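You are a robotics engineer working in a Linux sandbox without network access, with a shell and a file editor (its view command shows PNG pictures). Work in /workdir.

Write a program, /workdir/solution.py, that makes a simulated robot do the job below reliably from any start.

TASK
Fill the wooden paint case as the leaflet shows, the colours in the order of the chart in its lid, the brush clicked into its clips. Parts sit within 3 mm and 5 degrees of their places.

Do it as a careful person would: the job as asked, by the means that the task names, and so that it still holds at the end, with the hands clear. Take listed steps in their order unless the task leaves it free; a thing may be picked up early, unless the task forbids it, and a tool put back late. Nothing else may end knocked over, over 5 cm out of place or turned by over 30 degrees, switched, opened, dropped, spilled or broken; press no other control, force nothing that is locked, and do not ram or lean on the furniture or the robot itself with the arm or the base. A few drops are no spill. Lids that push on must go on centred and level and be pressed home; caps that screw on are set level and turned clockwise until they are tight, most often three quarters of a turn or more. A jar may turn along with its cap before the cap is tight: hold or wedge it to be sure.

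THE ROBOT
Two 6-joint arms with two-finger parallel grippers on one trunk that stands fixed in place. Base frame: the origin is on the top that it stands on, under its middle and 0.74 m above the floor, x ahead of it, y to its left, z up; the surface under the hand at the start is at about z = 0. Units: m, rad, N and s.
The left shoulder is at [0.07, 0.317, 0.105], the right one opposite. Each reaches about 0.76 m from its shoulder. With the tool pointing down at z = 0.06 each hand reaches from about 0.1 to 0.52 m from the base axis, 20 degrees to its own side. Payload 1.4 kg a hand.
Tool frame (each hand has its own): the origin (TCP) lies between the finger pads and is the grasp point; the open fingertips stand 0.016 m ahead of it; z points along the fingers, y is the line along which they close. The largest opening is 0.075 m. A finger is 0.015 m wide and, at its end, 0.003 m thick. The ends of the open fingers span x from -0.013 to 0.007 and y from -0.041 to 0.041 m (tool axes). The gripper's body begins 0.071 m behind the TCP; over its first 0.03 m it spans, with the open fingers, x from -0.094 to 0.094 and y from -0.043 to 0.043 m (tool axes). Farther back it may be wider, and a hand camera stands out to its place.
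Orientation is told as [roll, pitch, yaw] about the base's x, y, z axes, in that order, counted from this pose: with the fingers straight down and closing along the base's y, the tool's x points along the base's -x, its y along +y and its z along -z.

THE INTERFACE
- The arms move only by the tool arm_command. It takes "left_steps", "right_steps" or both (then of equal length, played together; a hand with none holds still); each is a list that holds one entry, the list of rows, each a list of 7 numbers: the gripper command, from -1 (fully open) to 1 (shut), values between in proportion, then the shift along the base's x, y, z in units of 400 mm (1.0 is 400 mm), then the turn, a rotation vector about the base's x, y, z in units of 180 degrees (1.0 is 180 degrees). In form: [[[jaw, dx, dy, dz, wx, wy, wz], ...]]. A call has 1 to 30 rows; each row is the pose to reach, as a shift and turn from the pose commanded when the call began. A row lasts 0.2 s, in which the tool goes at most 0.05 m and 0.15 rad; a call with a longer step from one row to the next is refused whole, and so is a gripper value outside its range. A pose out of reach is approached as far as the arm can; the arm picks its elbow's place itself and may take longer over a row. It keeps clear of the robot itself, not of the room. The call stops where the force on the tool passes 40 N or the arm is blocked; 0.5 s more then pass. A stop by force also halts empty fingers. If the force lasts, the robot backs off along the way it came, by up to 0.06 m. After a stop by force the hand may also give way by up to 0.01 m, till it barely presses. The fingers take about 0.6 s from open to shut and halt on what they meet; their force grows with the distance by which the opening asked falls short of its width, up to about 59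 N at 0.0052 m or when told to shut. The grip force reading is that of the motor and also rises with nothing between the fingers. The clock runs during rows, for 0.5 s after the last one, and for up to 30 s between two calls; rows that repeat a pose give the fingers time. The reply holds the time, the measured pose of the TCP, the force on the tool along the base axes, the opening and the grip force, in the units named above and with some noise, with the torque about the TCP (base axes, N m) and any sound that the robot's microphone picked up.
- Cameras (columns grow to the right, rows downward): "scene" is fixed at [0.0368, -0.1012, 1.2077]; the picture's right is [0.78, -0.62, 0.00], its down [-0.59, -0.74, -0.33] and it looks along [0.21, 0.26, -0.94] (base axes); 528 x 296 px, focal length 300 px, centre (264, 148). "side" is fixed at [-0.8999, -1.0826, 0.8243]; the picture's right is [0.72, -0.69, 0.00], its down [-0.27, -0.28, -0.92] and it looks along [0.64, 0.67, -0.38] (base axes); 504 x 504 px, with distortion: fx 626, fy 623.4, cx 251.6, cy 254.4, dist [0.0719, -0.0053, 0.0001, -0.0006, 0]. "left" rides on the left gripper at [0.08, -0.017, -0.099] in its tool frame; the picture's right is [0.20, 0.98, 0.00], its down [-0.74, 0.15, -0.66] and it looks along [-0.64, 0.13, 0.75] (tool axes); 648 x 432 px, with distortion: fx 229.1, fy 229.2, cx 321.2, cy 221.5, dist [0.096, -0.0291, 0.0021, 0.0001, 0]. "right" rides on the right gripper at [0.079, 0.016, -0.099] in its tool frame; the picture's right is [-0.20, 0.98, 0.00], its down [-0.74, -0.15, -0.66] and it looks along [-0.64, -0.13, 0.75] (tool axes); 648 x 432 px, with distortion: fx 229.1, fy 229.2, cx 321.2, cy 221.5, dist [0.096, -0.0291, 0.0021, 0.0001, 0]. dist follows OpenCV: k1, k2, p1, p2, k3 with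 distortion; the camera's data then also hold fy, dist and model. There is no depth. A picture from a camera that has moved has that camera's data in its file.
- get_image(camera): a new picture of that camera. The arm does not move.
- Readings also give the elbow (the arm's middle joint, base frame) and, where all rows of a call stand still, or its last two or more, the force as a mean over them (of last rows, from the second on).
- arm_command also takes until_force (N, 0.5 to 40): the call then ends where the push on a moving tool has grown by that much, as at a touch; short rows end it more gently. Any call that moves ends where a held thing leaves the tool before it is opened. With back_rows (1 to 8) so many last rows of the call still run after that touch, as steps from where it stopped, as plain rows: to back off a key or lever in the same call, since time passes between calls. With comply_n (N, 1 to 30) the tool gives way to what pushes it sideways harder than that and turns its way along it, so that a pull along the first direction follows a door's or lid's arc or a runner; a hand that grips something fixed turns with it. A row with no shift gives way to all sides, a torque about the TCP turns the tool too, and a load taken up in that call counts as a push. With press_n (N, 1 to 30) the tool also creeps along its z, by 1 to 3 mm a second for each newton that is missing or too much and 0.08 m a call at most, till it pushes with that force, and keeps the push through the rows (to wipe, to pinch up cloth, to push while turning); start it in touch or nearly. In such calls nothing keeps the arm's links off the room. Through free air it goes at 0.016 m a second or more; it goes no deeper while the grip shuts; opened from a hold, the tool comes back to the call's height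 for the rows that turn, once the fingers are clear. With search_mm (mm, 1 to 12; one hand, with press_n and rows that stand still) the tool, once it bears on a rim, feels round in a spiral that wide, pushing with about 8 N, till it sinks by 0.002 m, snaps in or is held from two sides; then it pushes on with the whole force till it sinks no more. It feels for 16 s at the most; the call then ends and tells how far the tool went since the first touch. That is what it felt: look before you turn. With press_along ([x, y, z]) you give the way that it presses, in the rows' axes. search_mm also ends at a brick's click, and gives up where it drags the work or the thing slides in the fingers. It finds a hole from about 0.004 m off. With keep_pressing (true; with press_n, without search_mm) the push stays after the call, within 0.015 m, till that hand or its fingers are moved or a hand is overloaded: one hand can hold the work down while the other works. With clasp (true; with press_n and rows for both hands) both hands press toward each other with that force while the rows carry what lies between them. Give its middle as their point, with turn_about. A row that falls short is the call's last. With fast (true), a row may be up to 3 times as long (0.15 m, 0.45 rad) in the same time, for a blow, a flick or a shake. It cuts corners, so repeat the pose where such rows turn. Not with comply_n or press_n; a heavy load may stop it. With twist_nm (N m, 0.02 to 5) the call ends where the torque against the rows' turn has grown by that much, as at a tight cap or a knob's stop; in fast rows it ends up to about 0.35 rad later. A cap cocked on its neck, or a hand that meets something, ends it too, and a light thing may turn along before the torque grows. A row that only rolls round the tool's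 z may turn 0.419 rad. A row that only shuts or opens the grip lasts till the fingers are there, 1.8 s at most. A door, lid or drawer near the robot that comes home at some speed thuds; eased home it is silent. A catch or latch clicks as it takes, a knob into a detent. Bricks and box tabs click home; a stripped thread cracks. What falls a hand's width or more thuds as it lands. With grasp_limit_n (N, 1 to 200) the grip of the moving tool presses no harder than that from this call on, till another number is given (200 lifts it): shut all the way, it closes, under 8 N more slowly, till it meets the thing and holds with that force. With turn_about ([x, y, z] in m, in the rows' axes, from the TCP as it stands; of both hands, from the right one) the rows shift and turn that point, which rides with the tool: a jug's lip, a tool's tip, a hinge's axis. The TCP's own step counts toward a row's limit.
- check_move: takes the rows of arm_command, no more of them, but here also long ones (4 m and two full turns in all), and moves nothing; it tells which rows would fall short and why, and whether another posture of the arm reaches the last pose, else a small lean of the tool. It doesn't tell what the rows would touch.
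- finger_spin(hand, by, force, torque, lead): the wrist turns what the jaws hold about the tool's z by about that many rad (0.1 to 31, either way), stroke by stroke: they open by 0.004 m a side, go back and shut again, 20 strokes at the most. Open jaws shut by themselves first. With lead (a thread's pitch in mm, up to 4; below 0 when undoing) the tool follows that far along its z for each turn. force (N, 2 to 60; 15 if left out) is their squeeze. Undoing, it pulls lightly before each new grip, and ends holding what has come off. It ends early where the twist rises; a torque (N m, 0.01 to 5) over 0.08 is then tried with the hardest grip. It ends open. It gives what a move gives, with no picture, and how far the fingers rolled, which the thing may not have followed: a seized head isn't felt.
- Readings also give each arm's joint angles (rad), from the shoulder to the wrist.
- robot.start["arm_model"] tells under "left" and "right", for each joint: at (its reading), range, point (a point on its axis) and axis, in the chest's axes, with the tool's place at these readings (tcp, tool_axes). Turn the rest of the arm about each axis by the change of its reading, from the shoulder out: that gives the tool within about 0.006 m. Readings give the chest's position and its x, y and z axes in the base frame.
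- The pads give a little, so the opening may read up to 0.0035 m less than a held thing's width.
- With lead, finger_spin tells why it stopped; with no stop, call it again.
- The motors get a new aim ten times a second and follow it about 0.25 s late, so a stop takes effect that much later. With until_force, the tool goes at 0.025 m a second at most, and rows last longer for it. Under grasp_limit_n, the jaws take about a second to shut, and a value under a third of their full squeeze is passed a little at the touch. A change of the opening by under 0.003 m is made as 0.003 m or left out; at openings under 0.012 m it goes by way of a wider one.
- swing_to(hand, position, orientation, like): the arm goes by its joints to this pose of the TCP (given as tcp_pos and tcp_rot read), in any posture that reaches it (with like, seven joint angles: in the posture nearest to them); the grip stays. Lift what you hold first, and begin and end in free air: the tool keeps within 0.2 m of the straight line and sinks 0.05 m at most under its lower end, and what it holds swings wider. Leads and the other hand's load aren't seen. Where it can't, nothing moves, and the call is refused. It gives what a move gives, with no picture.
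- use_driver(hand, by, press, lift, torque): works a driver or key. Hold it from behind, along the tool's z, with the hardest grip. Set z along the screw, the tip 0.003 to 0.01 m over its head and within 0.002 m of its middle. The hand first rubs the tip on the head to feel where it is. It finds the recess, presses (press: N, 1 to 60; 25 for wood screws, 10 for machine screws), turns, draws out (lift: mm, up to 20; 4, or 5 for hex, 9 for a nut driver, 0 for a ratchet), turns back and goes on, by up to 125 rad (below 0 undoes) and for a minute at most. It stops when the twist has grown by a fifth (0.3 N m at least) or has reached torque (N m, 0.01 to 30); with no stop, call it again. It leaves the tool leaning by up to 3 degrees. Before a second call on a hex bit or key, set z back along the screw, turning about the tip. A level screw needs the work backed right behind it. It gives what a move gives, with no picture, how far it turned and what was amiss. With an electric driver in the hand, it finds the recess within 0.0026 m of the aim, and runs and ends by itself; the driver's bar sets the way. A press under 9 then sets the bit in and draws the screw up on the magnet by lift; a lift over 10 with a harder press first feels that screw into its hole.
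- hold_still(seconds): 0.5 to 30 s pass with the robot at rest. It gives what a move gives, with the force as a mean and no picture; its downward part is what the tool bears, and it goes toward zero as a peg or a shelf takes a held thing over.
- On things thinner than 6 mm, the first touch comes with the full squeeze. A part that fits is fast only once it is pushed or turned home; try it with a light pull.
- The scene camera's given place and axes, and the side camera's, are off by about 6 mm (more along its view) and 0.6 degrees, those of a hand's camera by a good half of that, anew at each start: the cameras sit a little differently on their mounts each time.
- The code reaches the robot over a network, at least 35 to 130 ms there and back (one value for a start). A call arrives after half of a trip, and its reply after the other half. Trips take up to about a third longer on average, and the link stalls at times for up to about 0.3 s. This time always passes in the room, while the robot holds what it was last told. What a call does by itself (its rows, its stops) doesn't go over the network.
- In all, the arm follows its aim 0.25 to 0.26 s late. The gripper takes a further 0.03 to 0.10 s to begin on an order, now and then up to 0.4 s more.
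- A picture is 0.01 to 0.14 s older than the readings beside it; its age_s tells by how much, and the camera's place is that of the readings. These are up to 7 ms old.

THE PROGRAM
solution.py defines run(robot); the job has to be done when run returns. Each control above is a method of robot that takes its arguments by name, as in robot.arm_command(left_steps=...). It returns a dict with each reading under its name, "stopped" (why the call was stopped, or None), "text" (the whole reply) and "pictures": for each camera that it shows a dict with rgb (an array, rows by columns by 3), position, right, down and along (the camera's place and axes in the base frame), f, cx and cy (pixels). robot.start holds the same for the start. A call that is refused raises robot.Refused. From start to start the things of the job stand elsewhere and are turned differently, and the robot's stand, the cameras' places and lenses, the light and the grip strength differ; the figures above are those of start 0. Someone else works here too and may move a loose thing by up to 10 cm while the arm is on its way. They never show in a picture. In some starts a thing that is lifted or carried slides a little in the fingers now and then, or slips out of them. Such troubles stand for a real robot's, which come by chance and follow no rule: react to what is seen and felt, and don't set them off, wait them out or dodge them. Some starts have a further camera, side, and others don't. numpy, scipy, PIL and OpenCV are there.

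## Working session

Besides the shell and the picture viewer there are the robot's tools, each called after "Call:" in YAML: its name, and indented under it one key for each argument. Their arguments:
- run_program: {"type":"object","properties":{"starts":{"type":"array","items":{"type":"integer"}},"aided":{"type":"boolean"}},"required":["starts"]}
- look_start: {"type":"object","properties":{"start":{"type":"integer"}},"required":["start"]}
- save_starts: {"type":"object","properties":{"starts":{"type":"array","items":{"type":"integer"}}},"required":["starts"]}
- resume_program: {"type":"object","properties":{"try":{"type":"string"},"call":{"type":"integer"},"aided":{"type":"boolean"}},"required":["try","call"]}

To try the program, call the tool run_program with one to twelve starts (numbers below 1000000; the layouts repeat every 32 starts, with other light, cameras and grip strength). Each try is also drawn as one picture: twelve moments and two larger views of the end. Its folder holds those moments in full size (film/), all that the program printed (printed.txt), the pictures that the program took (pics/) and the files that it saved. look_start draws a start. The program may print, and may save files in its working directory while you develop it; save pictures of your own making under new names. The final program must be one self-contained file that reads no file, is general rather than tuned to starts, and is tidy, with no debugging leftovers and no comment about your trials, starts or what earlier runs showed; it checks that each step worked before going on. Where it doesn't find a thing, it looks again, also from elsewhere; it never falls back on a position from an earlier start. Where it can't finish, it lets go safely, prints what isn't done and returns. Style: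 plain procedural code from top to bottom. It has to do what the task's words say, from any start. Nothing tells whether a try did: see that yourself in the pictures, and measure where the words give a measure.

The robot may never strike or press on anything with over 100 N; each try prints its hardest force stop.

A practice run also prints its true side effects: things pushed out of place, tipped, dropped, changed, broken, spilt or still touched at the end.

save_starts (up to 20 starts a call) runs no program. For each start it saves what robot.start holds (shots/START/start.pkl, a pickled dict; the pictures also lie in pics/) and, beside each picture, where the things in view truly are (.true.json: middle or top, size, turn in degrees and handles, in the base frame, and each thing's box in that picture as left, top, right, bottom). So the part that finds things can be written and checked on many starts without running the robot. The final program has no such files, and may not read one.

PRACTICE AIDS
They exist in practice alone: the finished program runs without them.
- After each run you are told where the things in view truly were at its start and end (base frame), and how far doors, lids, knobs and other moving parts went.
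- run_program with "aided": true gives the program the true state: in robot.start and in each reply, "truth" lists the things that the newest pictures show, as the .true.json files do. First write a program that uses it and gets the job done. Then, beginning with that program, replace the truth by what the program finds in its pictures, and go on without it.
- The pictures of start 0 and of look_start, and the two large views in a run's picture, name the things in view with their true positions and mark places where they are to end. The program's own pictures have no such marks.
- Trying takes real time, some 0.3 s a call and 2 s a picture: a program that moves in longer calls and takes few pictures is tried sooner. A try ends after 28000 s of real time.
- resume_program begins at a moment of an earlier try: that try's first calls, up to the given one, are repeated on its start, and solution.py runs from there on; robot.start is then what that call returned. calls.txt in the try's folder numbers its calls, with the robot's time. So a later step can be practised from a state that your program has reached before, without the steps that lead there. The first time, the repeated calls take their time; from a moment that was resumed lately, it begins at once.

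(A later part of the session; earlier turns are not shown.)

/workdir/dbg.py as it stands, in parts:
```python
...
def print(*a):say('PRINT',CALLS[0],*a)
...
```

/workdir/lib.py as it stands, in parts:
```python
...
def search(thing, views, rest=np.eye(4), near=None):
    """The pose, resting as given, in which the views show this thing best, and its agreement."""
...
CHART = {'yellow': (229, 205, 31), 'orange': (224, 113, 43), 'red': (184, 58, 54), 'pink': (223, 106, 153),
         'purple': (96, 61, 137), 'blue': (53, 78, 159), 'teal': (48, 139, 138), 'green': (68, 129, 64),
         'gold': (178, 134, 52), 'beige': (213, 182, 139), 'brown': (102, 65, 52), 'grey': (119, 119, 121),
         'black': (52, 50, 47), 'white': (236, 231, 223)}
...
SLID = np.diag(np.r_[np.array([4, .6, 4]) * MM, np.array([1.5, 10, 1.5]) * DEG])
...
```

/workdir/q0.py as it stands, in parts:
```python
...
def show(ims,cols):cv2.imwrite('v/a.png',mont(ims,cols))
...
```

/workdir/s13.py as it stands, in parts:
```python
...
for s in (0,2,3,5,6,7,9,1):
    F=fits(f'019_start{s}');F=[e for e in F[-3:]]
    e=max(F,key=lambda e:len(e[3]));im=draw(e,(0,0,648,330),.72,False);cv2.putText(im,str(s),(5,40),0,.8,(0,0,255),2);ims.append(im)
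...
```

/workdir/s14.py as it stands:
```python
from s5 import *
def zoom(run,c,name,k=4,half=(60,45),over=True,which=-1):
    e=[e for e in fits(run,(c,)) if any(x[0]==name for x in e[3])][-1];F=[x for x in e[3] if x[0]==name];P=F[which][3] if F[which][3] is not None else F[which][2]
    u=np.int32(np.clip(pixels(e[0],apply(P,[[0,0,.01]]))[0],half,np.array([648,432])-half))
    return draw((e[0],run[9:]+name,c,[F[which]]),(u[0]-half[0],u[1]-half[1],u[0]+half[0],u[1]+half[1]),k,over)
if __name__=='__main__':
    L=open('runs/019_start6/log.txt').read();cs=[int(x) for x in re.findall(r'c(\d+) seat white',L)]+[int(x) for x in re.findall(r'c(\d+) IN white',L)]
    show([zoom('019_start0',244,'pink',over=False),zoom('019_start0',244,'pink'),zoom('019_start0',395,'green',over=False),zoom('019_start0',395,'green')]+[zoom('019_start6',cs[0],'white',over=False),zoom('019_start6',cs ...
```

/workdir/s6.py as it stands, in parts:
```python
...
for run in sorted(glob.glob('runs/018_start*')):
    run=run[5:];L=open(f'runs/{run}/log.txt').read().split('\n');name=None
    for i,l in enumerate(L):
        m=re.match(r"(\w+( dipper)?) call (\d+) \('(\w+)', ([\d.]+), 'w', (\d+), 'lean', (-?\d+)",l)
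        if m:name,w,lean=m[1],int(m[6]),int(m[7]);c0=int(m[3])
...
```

View /workdir/v/a.png

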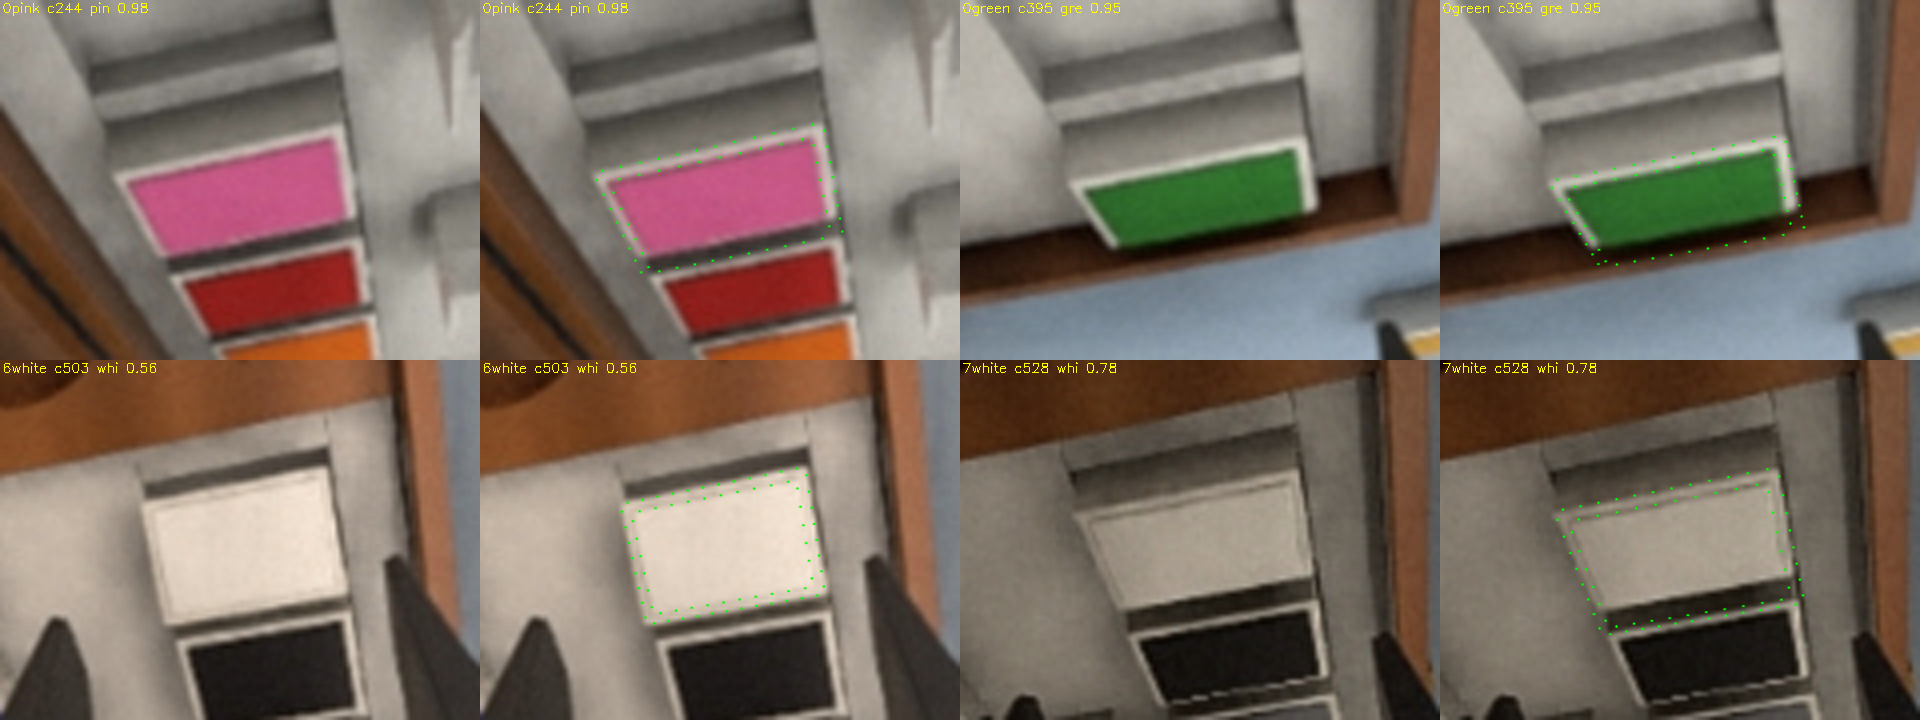

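```bash
cd /workdir; cat > s15.py <<'E'
from s14 import *
ims=[]
for s in (0,2,3,5,7,9):
    run=f'019_start{s}';name=None
    for l in open(f'runs/{run}/log.txt'):
        m=re.match(r"(\w+( dipper)?) call (\d+) \('(\w+)', ([\d.]+), 'w', (\d+), 'lean', (-?\d+)",l)
        if m:name,w,lean=m[1],int(m[6]),int(m[7])
        if ' SLID ' in l:
            print(s,name,w,lean,l.strip().split(' F ')[0].replace(' load','').replace(' SLID',''))
            c=int(re.search(r'c(\d+)',l)[1])
            if len(ims)<24 and name in CHART:ims.append(zoom(run,c,name,k=2,half=(58,40),which=1))
show(ims,8)
E
python3 s15.py
```

```text
0 red 36 -40 c157 [0.41, 0.69] [-0.7 -0.0 -0.9 0.4 12.9 -0.3] w35.0
0 pink 36 -44 c253 [0.55, 0.79] [-4.2 -0.4 -6.9 1.1 -8.0 -0.1] w35.2
0 pink 36 -44 c256 [0.3, 0.7] [3.5 0.7 7.0 -0.4 18.6 0.3] w35.2
0 green 36 4 c420 [0.76, 1.0] [2.5 -0.0 -1.2 0.2 -15.6 -0.1] w35.2
0 gold 36 0 c442 [0.72, 0.88] [-0.9 -0.0 0.8 0.1 -6.4 -0.3] w35.0
0 white 36 -8 c610 [0.45, 0.66] [0.7 -0.0 -1.6 0.1 -15.8 -0.3] w35.0
0 white 36 -8 c622 [0.4, 0.65] [-2.1 -0.0 0.7 -0.5 19.4 0.1] w35.0
0 white 36 -8 c635 [0.55, 0.76] [3.5 0.0 -0.7 -0.0 -19.5 0.2] w35.0
0 white 36 -8 c640 [0.47, 0.74] [-2.2 0.0 0.4 0.4 21.5 -0.3] w35.0
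2 white 36 0 c493 [0.68, 0.87] [-4.0 -0.0 1.3 1.7 -5.6 -1.9] w35.1
2 white 36 0 c496 [0.69, 0.83] [3.2 -0.2 -0.7 1.8 -11.4 -3.1] w35.1
2 white 36 0 c510 [0.27, 0.44] [-2.6 -0.0 1.3 -0.8 22.1 0.4] w35.1
2 white 36 16 c524 [0.45, 0.7] [-1.2 0.0 1.3 0.1 6.8 0.2] w35.1
2 white 36 16 c530 [0.52, 0.75] [6.6 -0.0 -3.1 0.0 -12.6 -0.1] w35.1
2 white 36 16 c532 [0.52, 0.74] [1.5 -0.1 -10.3 1.3 8.5 -0.7] w35.1
2 white 36 16 c538 [0.59, 0.72] [2.2 -0.0 -7.2 1.7 -8.9 -2.7] w35.1
2 white 36 16 c553 [0.68, 0.83] [3.7 0.5 -5.6 1.7 -0.7 0.7] w35.5
2 white 36 16 c557 [0.49, 0.61] [0.1 -0.7 3.1 -2.8 -5.7 2.0] w35.5
3 orange 36 -48 c129 [0.69, 1.0] [-3.5 0.0 -2.8 -0.1 1.1 0.1] w34.9
3 orange 36 -48 c132 [0.34, 0.69] [2.4 -0.1 2.9 0.1 -0.7 0.3] w34.9
3 red 24 -48 c179 [0.65, 0.95] [2.2 0.2 -4.2 1.8 -10.3 0.7] w22.7
3 teal 41 12 c316 [0.18, 0.44] [5.9 -0.8 -3.1 2.8 6.0 -5.2] w35.3
3 teal 41 12 c318 [0.32, 0.75] [3.3 1.3 -2.5 4.9 5.1 -5.0] w35.3
3 white 36 0 c518 [0.6, 0.85] [9.1 0.6 -11.2 -0.7 -20.4 0.3] w35.3
3 white 36 -16 c605 [0.57, 0.73] [3.4 0.0 -2.2 -0.1 -27.1 0.1] w34.9
3 white 36 -16 c632 [0.51, 0.77] [-0.9 0.0 3.6 0.2 13.0 -0.3] w34.9
3 white 36 -16 c635 [0.32, 0.52] [-3.2 0.0 -0.7 0.0 14.7 -0.2] w34.9
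3 white 36 -16 c641 [0.55, 0.69] [5.7 0.0 -3.0 -0.1 -29.7 0.4] w34.9
3 white 36 -16 c662 [0.56, 0.74] [1.1 0.1 -1.7 -2.2 -9.7 3.1] w34.9
3 white 36 -16 c667 [0.31, 0.44] [-0.5 -0.0 0.8 1.5 -2.7 -2.7] w34.9
3 white 36 8 c683 [0.68, 0.9] [2.0 0.9 -2.3 -2.6 -11.1 1.8] w35.3
3 white 36 8 c685 [0.46, 0.67] [-1.2 0.1 2.8 2.0 13.3 -1.6] w35.3
5 yellow 36 -16 c95 [0.66, 0.79] [-1.7 -0.2 1.2 0.7 -8.4 -0.2] w35.1
5 teal 31 24 c250 [0.28, 0.44] [1.8 -1.0 0.9 3.0 -1.1 -5.0] w23.1
5 teal 31 24 c252 [0.47, 0.66] [-0.9 1.6 -0.1 1.5 3.0 -4.8] w23.1
5 beige 24 24 c345 [0.66, 0.83] [3.5 -0.4 -2.5 0.9 -9.2 0.7] w23.1
5 beige 24 24 c368 [0.69, 0.86] [-2.6 -0.0 2.9 -0.3 8.7 0.3] w23.1
7 teal 36 -24 c267 [0.66, 0.83] [0.7 -0.0 -0.3 0.2 -16.7 -0.3] w34.9
7 teal 36 -24 c271 [0.7, 0.97] [-1.3 -0.0 0.9 -0.2 16.1 0.2] w34.9
7 white 36 0 c478 [0.6, 0.8] [-0.7 0.7 -0.3 -2.0 -15.4 2.1] w35.2
7 white 36 0 c480 [0.38, 0.75] [-2.5 0.1 1.3 2.4 22.3 -1.6] w35.2
9 orange 24 -32 c152 [0.73, 0.86] [-0.6 0.3 -0.9 0.2 -8.4 0.1] w23.1
9 white 36 0 c661 [0.51, 0.69] [0.1 -0.1 -0.2 2.0 -10.1 -2.7] w35.1
9 white 36 0 c667 [0.46, 0.59] [-1.9 1.1 0.1 0.1 8.3 -1.1] w35.1
9 white 36 0 c684 [0.43, 0.67] [0.8 0.1 0.2 -1.1 -13.7 2.2] w35.1
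9 white 36 0 c713 [0.51, 0.67] [-2.5 -0.1 1.6 -1.5 20.9 1.0] w35.1
```

View /workdir/v/a.png

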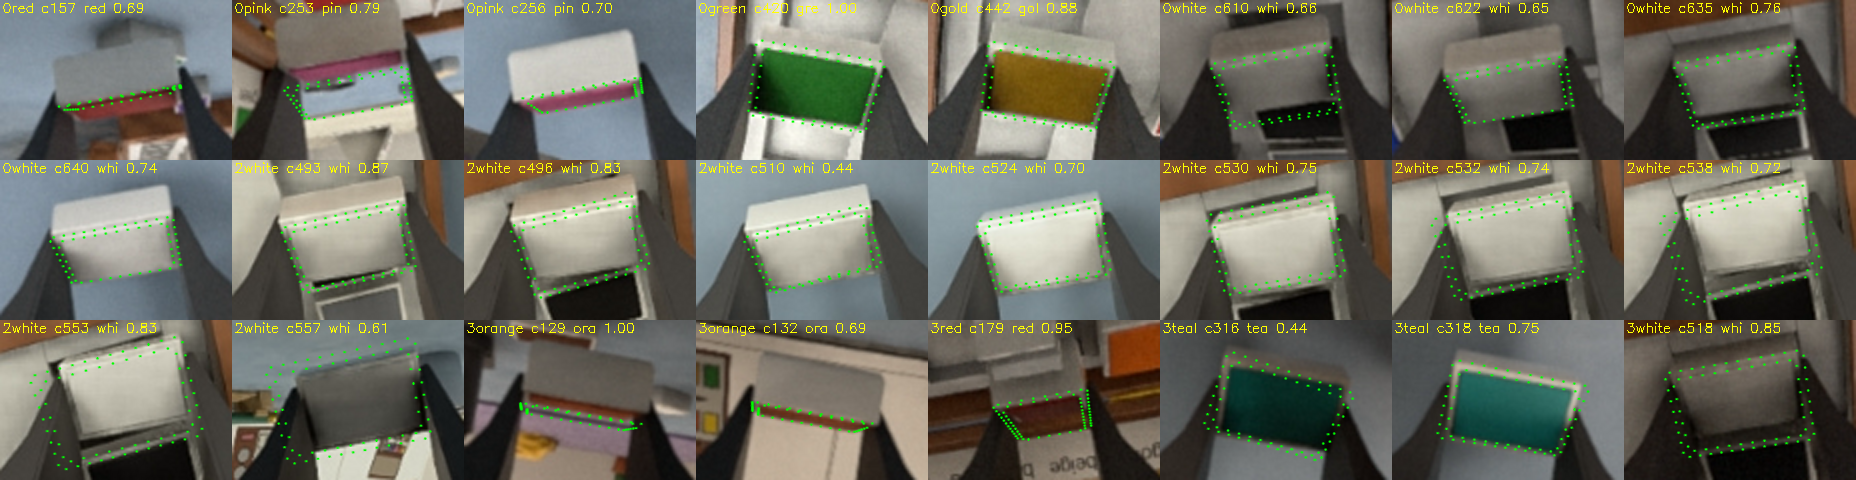

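```bash
cd /workdir && ls && wc -l src/*.py
```

```text
a2.py
base.py
cal1.py
cal2.py
coldata.pkl
coldata2.pkl
d19.py
dbg.py
dig.sh
e1.py
e2.py
e3.py
e4.py
ed.py
f1.py
f2.py
fake.py
kin.py
lib.py
m2.py
m3.py
m4.py
meas.py
mk.sh
mont.py
mv.py
p0.py
p1.py
p2.py
p3.py
p4.py
p5.py
pics
q0.py
q1.py
q2.py
q3.py
q4.py
q5.py
q6.py
q7.py
q8.py
r1.py
r2.py
r3.py
r4.py
r5.py
r6.py
r7.py
runs
s1.py
s10.py
s11.py
s12.py
s13.py
s14.py
s15.py
s2.py
s3.py
s4.py
s5.py
s6.py
s7.py
s8.py
s9.py
selfcol.pkl
shots
solution.py
src
start0
t1.py
t2.py
t3.py
t4.py
t5.py
t6.py
t7.py
t8.py
v
vis0.py
  179 src/a_geom.py
  121 src/b_shapes.py
   96 src/c_grips.py
  185 src/d_move.py
  105 src/e_view.py
  305 src/f_fit.py
  226 src/g_find.py
  225 src/h_survey.py
  136 src/i_plan.py
  342 src/j_handle.py
  139 src/z_run.py
 2059 total
```

```bash
cd /workdir && cat src/a_geom.py src/b_shapes.py src/c_grips.py
```

```text
"""Fill the paint case: insert, pans in the chart's order, dippers, eraser, brush.

The arms read their own pose only roughly, so the program first looks over the table
with both hand cameras and calibrates the arms on what it sees. Each part is then
picked up, lined up over its place by sight, lowered, let go and checked.
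Lengths are in metres, except in the tables marked as millimetres.
"""
from types import SimpleNamespace as Bag

import cv2
import numpy as np
from scipy.optimize import linear_sum_assignment
from scipy.sparse.csgraph import dijkstra
from scipy.spatial import ConvexHull
from scipy.spatial.transform import Rotation

MM = 1e-3
DEG = np.pi / 180
RANDOM = np.random.default_rng(0)


# ---------------------------------------------------------------- poses (4 x 4, also in stacks)

def motion(d):
    """Pose from a shift and a rotation vector."""
    d = np.asarray(d, float)
    T = np.zeros(d.shape[:-1] + (4, 4))
    T[..., :3, :3] = Rotation.from_rotvec(d[..., 3:].reshape(-1, 3)).as_matrix().reshape(d.shape[:-1] + (3, 3))
    T[..., :3, 3] = d[..., :3]
    T[..., 3, 3] = 1
    return T


def twist(T):
    """Shift and rotation vector of a pose."""
    turn = Rotation.from_matrix(T[..., :3, :3].reshape(-1, 3, 3)).as_rotvec()
    return np.concatenate([T[..., :3, 3], turn.reshape(T.shape[:-2] + (3,))], -1)


def shift(x, y, z):
    T = np.zeros(np.broadcast(x, y, z).shape + (4, 4)) + np.eye(4)
    T[..., 0, 3], T[..., 1, 3], T[..., 2, 3] = x, y, z
    return T


def along(way, distance):
    return shift(*np.moveaxis(way * distance, -1, 0))


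def spin(axis, angle):
    T = np.zeros(np.shape(angle) + (4, 4)) + np.eye(4)
    i, j = (axis + 1) % 3, (axis + 2) % 3
    T[..., i, i] = T[..., j, j] = np.cos(angle)
    T[..., j, i] = np.sin(angle)
    T[..., i, j] = -T[..., j, i]
    return T


def flat(x, y, yaw, z=0.):
    return shift(x, y, z) @ spin(2, yaw)


def heading(T):
    return np.arctan2(T[..., 1, 0], T[..., 0, 0])


def tilt_of(T):
    return np.arccos(np.clip(T[..., 2, 2], -1, 1))


def level(pose, z=0.):
    return flat(pose[0, 3], pose[1, 3], heading(pose), z)


def settled(pose):
    """A pose that is all but level on one of its faces is made so."""
    axis = pose[:3, np.abs(pose[2, :3]).argmax()]
    error = np.cross(axis * np.sign(axis[2]), [0, 0, 1])
    return pose @ motion(np.r_[0, 0, 0, error @ pose[:3, :3]]) if norm(error) < 4 * DEG else pose


def inv(T):
    return np.linalg.inv(T)


def apply(T, points):
    return np.asarray(points, float) @ np.swapaxes(T[..., :3, :3], -1, -2) + T[..., None, :3, 3]


def norm(v):
    return np.linalg.norm(v, axis=-1)


def grid(*axes):
    return np.stack(np.meshgrid(*axes, indexing='ij'), -1).reshape(-1, len(axes))


# ---------------------------------------------------------------- the arms

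DOWN = spin(1, np.pi)
FLANGE = shift(-.044, 0, -.1663) @ DOWN
JOINTS = [(shift(0, 0, .105), 2, 1), (shift(.02, 0, 0), 1, 1), (shift(0, 0, .264) @ spin(1, -np.pi / 2), 1, 1),
          (shift(.245, 0, .06) @ spin(1, -np.pi / 2), 1, 1), (shift(0, 0, -.074), 0, -1), (np.eye(4), 2, -1)]
LOWER = np.array([-2.5, -1.45, .5, -1.5, -1.3, -2.03])
UPPER = np.array([2.5, 2., 3., 1.52, 1.3, 2.03])
MASSES = [(1, [0, 0, .132], 1.3), (2, [.1225, 0, .03], .9), (3, [0, 0, 0], .4), (5, [0, 0, -.056], .9)]
STIFFNESS = np.array([80, 80, 80, 10, 10, 10])
FRICTION = np.array([.1, .28, .2, .15, .2, .1]) * DEG
FULL_OPEN = .075


def links(base, q):
    """Frames of the six links and of the tool."""
    frames = [base]
    for k, (offset, axis, sign) in enumerate(JOINTS):
        frames.append(frames[-1] @ offset @ spin(axis, sign * q[..., k]))
    return frames[1:] + [frames[-1] @ FLANGE]


def joints_for(base, tool):
    """Joint angles that give a tool pose. Out of reach, the elbow comes out past its limit and the rest as near as can be."""
    wrist = inv(base @ JOINTS[0][0]) @ tool @ inv(FLANGE)
    yaw = np.arctan2(wrist[..., 1, 3], wrist[..., 0, 3])
    M = spin(2, -yaw) @ wrist
    pitch = np.arctan2(M[..., 0, 2], M[..., 2, 2])
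    x, z = M[..., 0, 3] + .074 * np.sin(pitch) - .02, M[..., 2, 3] + .074 * np.cos(pitch)
    upper, fore = .264, np.hypot(.245, .06)
    bend = np.arccos(np.clip((x * x + z * z - upper ** 2 - fore ** 2) / (2 * upper * fore), -1, 1))
    crook = np.arctan2(.06, .245)
    elbow, bend = bend + crook, np.maximum(bend, LOWER[2] - .01 - crook)
    shoulder = np.arctan2(x, z) - np.arctan2(fore * np.sin(bend), upper + fore * np.cos(bend))
    return np.stack([yaw, shoulder, elbow, pitch + np.pi - shoulder - bend - crook,
                     np.arcsin(np.clip(M[..., 1, 2], -1, 1)), -np.arctan2(M[..., 1, 0], M[..., 1, 1])], -1)


def gravity(q):
    """Torque of the arm's own weight about each joint."""
    frames = links(np.eye(4), q)
    torque = np.zeros(q.shape)
    for link, centre, mass in MASSES:
        c = apply(frames[link], [centre])[..., 0, :]
        for k in range(link + 1):
            _, axis, sign = JOINTS[k]
            torque[..., k] -= 9.81 * mass * sign * np.cross(frames[k][..., :3, axis], c - frames[k][..., :3, 3])[..., 2]
    return torque


def give(q, force):
    """How far the soft joints have to be commanded on for the finger pads to push with this force."""
    frames = links(np.eye(4), q)
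    pads = apply(frames[-1], [[0, 0, .012]])[0]
    return np.array([sign * np.cross(pads - frame[:3, 3], force) @ frame[:3, axis]
                     for frame, (_, axis, sign) in zip(frames, JOINTS)]) / STIFFNESS


# An arm's calibration: joint offsets, joint flex, joint play, place of the base, place of the camera.
CALIBRATION_SPREAD = np.r_[[.03] * 6, [.006] * 6, [.002] * 6, .001, .001, .003, .02, .02, 1e-4, [.004] * 3, [.005] * 3]


def joint_errors(cal, torque, way):
    """By how much the joints truly stand off their readings; way is the base joint's last direction."""
    side = np.tanh(torque / .05)
    side[..., 0] = way
    return cal[..., :6] + cal[..., 6:12] * torque + cal[..., 12:18] * side


def true_base(arm):
    return arm.base @ motion(arm.cal[18:24])


def true_tool(arm, q):
    return links(true_base(arm), q + joint_errors(arm.cal, gravity(q), arm.way))[-1]


def readings_for(arm, tool):
    """Joint readings at which the tool truly has this pose."""
    q = joints_for(true_base(arm), tool)
    return q - joint_errors(arm.cal, gravity(q - arm.cal[:6]), arm.way)


# ---------------------------------------------------------------- shapes for keeping clear (mm)

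def block(x, y, z, rounding=0, pose=np.eye(4)):
    """A box given by its three ranges, with its upright edges rounded."""
    span = np.array([x, y, z]) * MM
    return pose @ shift(*span.mean(1)), np.ptp(span, axis=1) / 2, rounding * MM


LID = shift(0, 76 * MM, 28 * MM) @ spin(0, -15 * DEG)
SHEET = spin(1, 30 * DEG)
BLOCKS = {
    'case': [block((-148, 148), (-76, -70), (0, 26)), block((-148, 148), (70, 78), (0, 28)),
             block((-148, -142), (-76, 76), (0, 26)), block((142, 148), (-76, 76), (0, 26)),
             block((78, 148), (-76, 76), (0, 20)), block((-148, 148), (-76, 76), (0, 6.5)),
             block((-148, 148), (20, 24), (0, 153), pose=LID),
             block((-148, 148), (0, 24), (0, 6), pose=LID), block((-148, 148), (0, 24), (146, 153), pose=LID),
             block((-148, -142), (0, 24), (0, 153), pose=LID), block((142, 148), (0, 24), (0, 153), pose=LID)],
    'insert': [block((-109.4, 109.4), (-69.4, 69.4), (0, 10)),
               block((-38, -22), (-7.5, 7.5), (10, 31)), block((22, 38), (-7.5, 7.5), (10, 31))],
    'pan': [block((-12, 12), (-18, 18), (0, 16))],
    'dipper': [block((-20, 20), (-20, 20), (0, 34), 20)],
    'eraser': [block((-20, 20), (-7, 7), (0, 26))],
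    'brush': [block((-85, 85), (-4, 4), (-4, 4))],
    'rest': [block((-38, 38), (-15, 15), (0, 6)), block((-37, -26), (-15, 15), (0, 16)),
             block((26, 37), (-15, 15), (0, 16))],
    'leaflet': [block((-3, 60), (-215, 215), (0, 340), pose=SHEET), block((50, 200), (-215, 215), (0, 90)),
                block((100, 200), (-215, 215), (0, 180))],
    'stand': [block((-55, 55), (-55, 55), (0, 60), 55), block((-35, 35), (-35, 35), (0, 900), 35),
              block((15, 105), (195, 405), (0, 12)), block((15, 105), (-405, -195), (0, 12)),
              block((15, 105), (255, 345), (0, 140), 45), block((15, 105), (-345, -255), (0, 140), 45)],
}

FINGER = np.array([[x, y, -h, .3 + .035 * (h + 16)]
                   for h in (-16, -12, -8, -4, 0, 6, 12, 20, 29, 38, 46, 52, 62)
                   for x in np.linspace(np.interp(h, [-16, 0, 20, 37, 46, 52], [-5, -17, -32, -47, -62, -96]),
                                        np.interp(h, [-16, 20, 55], [7.3, 8, 11]), 4)
                   for y in (0, np.interp(h, [-16, 12, 38, 50], [2.6, 7, 17.4, 21]))]) * MM
PALM = np.array([[x, y, -77, 10] for x in (-87, -67, -47, -26, -5) for y in (-36, -12, 12, 36)]
                + [[-78, y, -98, 20] for y in (-12, 12)] + [[-44, 0, -h, 34] for h in (108, 130, 152, 174, 196)]) * MM
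CAMERA_BALLS = np.array([[86, -17, -107, 18]] + [[x, -x / 5, x / 9 - 119, 10] for x in range(-6, 75, 13)]) * MM
LINK_BALLS = {1: np.array([[0, 0, z, 52] for z in (125, 170, 215, 264)]) * MM,
              2: np.array([[x, 0, 60, 46] for x in (40, 80, 120, 160, 200, 245)]) * MM,
              3: np.array([[0, 0, -74, 40], [62, 0, -74, 43], [55, 0, -25, 38]]) * MM}


def finger_points(width):
    finger = FINGER + np.multiply.outer(width, [[0, .5, 0, 0]])
    return np.concatenate([finger * [1, -1, 1, 1], finger], -2)


def surface_points(kind):
    points = []
    for pose, half, rounding in BLOCKS[kind]:
        p = grid(*[np.linspace(-h, h, 2 + int(h / .011)) for h in half])
        if rounding:
            p[:, :2] *= np.minimum(1, rounding / (norm(p[:, :2]) + 1e-9))[:, None]
        points.append(apply(pose, p))
    return np.vstack(points)


def placed(kind, pose):
    return [(pose @ T, half, rounding) for T, half, rounding in BLOCKS[kind]]


def distances(balls, blocks, horizon=.03):
    """Least distance of each set of balls (x, y, z, radius) from the blocks, up to a horizon."""
    every = balls.reshape(-1, 4)
    x, y, z, radius = np.ascontiguousarray(every.T)
    least = np.full(len(every), horizon)
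    for pose, half, rounding in blocks:
        extent = np.abs(pose[:3, :3]) @ half + horizon
        near = np.flatnonzero(np.abs(x - pose[0, 3]) - radius < extent[0])
        near = near[(np.abs(y[near] - pose[1, 3]) - radius[near] < extent[1])
                    & (z[near] - pose[2, 3] - radius[near] < extent[2])]
        d = np.abs((every[near, :3] - pose[:3, 3]) @ pose[:3, :3]) - half + [rounding, rounding, 0]
        side = np.hypot(np.maximum(d[:, 0], 0), np.maximum(d[:, 1], 0)) + np.minimum(d[:, :2].max(1), 0) - rounding
        gap = np.hypot(np.maximum(side, 0), np.maximum(d[:, 2], 0)) + np.minimum(np.maximum(side, d[:, 2]), 0)
        least[near] = np.minimum(least[near], gap - radius[near])
    return least.reshape(balls.shape[:-1]).min(-1)


def arm_balls(arm, q, width, load=None):
    """Balls that cover the links, the hand, and the fingers with the points of their load."""
    frames = links(true_base(arm), q + joint_errors(arm.cal, gravity(q), arm.way))

    def carried(frame, balls):
        centres = apply(frame, balls[..., :3])
        return np.concatenate([centres, np.broadcast_to(balls[..., 3:], centres.shape[:-1] + (1,))], -1)

    hand = np.vstack([PALM, CAMERA_BALLS * [1, arm.side, 1, 1]])
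    tips = carried(frames[-1], finger_points(width))
    if load is not None:
        tips = np.concatenate([tips, carried(frames[-1], np.c_[load, np.zeros(len(load))])], -2)
    return np.concatenate([carried(frames[k], b) for k, b in LINK_BALLS.items()], -2), carried(frames[-1], hand), tips


BASES = [block((12, 108), (y - 118, y + 118), (0, 64)) for y in (-300, 300)]


def own_room(arm, body, hand, tips):
    """How far the hand is from where the robot refuses to move it: near its bases, its shoulder and its upper arm."""
    outer = np.concatenate([hand, tips[:, ::5]], -2)
    room = distances(outer, BASES, .06)
    outer[:, len(PALM):hand.shape[1], 3] -= .016
    shoulder = norm(outer[..., :3] - arm.base[:3, 3] - [0, 0, .114]) - .081
    upper_arm = norm(outer[:, None, :, :3] - body[:, :4, None, :3]).min(1) - .06
    return np.minimum(room, (np.minimum(shoulder, upper_arm) - outer[..., 3]).min(1)) - arm.caution


def clearance(arm, q, width, blocks, load=None, floor=0.):
    """Room that is left at each posture; negative if it collides or passes a joint limit."""
    room, width = np.full(len(q), -1.), np.broadcast_to(width, len(q))
    valid = np.flatnonzero(((q >= LOWER) & (q <= UPPER)).all(-1))
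    for k in range(0, len(valid), 500):
        part = valid[k:k + 500]
        body, hand, tips = arm_balls(arm, q[part], width[part], load)
        balls = np.concatenate([body, hand, tips], -2)
        room[part] = np.minimum.reduce([distances(balls, blocks), own_room(arm, body, hand, tips),
                                        (balls[:, 4:, 2] - balls[:, 4:, 3]).min(-1) - floor])
    return room


# ---------------------------------------------------------------- ways to hold the parts

TIP = np.array([[7, 0, 16], [-5, 0, 16], [-17, 0, 0]]) * MM
LEANS = np.array([0, 8, -8, 16, -16, 24, -24, 32, -32, 40, -40, 48, -48]) * DEG
GRIP = np.dtype([('pose', float, (4, 4)), ('width', float), ('cost', float)])


def lean_cost(lean):
    """Leaning makes a grip less sure, most of all toward the camera, which then sees the work edge-on."""
    return (lean / (30 * DEG)) ** 2 * np.where(lean < 0, 1.3, 1)


def grips_at(x, lowest, width, yaws, cost=0.):
    """Grips round the point x on a part's axis, leaning about the closing line (mm)."""
    grips = []
    for yaw, lean in grid(np.array(yaws) * DEG, LEANS):
        T = spin(2, yaw) @ spin(1, lean) @ DOWN
        pad = apply(T, [[0, 0, 12 * MM]])[0]
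        pose = shift(x * MM - pad[0], -pad[1], lowest * MM - apply(T, TIP)[:, 2].min()) @ T
        grips.append((pose, width * MM, cost + lean_cost(lean)))
    return grips


def rough_grips(kind):
    """Grips from any side that hold a part just well enough to set it down elsewhere."""
    _, half, rounding = BLOCKS[kind][0]
    yaw, lean, roll = grid(np.arange(0, 1 if rounding else 180, 15), np.arange(-48, 61, 12), np.arange(-24, 25, 6)).T * DEG
    T = spin(2, yaw) @ spin(0, roll) @ spin(1, lean) @ DOWN
    s, c = np.abs(np.sin(yaw)) + 1e-9, np.abs(np.cos(yaw)) + 1e-9
    width = 2 * np.min([half[0] * s + half[1] * c, (half[0] + .012 * c) / s, (half[1] + .012 * s) / c], 0)
    width = width * np.cos(roll) + .008 * np.abs(np.sin(roll))
    rise = (width + .008) / 2 * np.abs(np.sin(roll))
    height = np.maximum(.001 + rise, 2 * half[2] - .012 - rise)
    pad = apply(T, [[0, 0, .012]])[:, 0]
    grips = np.zeros(len(T), GRIP)
    grips['pose'] = shift(-pad[:, 0], -pad[:, 1], height - apply(T, TIP)[..., 2].min(1)) @ T
    grips['width'], grips['cost'] = width, (lean / .5) ** 2 + (roll / .15) ** 2 + 6 * s * c
    return grips[height + rise < 2 * half[2] - .004]


GRIPS = {kind: np.array(grips, GRIP) for kind, grips in {
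    'pan': grips_at(0, 8.5, 36, [0]) + grips_at(0, 9.2, 24, [90], .7),
    'insert': grips_at(30, 14, 15, (0, 180), .7) + grips_at(30, 14, 16, (90, 270)),
    'dipper': grips_at(0, 20, 40, [0]),
    'eraser': grips_at(0, 16, 14, [0]) + grips_at(0, 16, 40, [90], 2.5),
    'brush': grips_at(0, -7, 8, [0], 1.5) + grips_at(0, -7, 8, [180]),
}.items()}
# The turns that leave a part looking the same, and how hard it is held (N).
HALF_TURNS = spin(2, np.array([0, np.pi]))
TURNS = {'pan': HALF_TURNS, 'insert': HALF_TURNS, 'eraser': HALF_TURNS,
         'dipper': spin(2, np.arange(0, 360, 15) * DEG), 'brush': spin(0, LEANS[:11])}
SQUEEZE = {'pan': 35, 'insert': 35, 'dipper': 15, 'eraser': 15, 'brush': 40}

SMALL = ('pan', 'dipper', 'eraser')


def grounded(kind, turned):
    """A small part in these orientations, with its middle over the origin and its lowest point on the table."""
    points = apply(turned, surface_points(kind))
    middle = points.mean(-2)
    return shift(-middle[..., 0], -middle[..., 1], -points[..., 2].min(-1)) @ turned


def tipped(kind, in_hand):
    """The orientations that a held part takes as the tool leans, and what is left to do if it is let go in them.

    It topples onto the face that its middle is over. From a side it takes one more turn, from upside down two.
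    """
    turned = spin(1, LEANS) @ DOWN @ in_hand[..., None, :, :]
    up = turned[..., 2, :3] / BLOCKS[kind][0][1]
    if kind == 'dipper':
        up = np.stack([norm(up[..., :2]), 0 * up[..., 0], up[..., 2]], -1)
    turns = np.where(np.abs(up).argmax(-1) < 2, 1, 2 * (up[..., 2] < 0) * (kind != 'eraser'))
    _, second, first = np.moveaxis(np.sort(np.abs(up)), -1, 0)
    return turned, 15 * turns + 14 * (second / first) ** 2 + lean_cost(LEANS) + 6 * (LEANS > .6)


def fallen_grips(thing):
    """Grips round the middle of a part that has fallen over, across whichever of its faces stand upright."""
    middle, half, _ = BLOCKS[thing.kind][0]
    middle = (thing.pose @ middle)[:3, 3]
    lowest = apply(thing.pose, surface_points(thing.kind))[:, 2].min()
    lines = zip(thing.pose[:3, :3].T, 2 * half)
    if thing.kind == 'dipper':
        across = np.cross(thing.pose[:3, 2], [0, 0, 1]) + [1e-6, 0, 0]
        lines = [(across / norm(across), 2 * half[0])]
    grips = []
    for line, width in lines:
        for y, lean in [(sign * line, lean) for sign in (1, -1) for lean in LEANS if abs(line[2]) < .6]:
            T = spin(2, np.arctan2(-y[0], y[1])) @ spin(0, np.arcsin(y[2])) @ spin(1, lean) @ DOWN
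            T = shift(*middle - apply(T, [[0, 0, 12 * MM]])[0]) @ T
            hold = inv(thing.pose) @ shift(0, 0, max(0, lowest + 3 * MM - apply(T, TIP)[:, 2].min())) @ T
            grips.append((hold, width, .6 * (lean_cost(lean) + tipped(thing.kind, inv(hold))[1].min())))
    return np.array(grips, GRIP)
```

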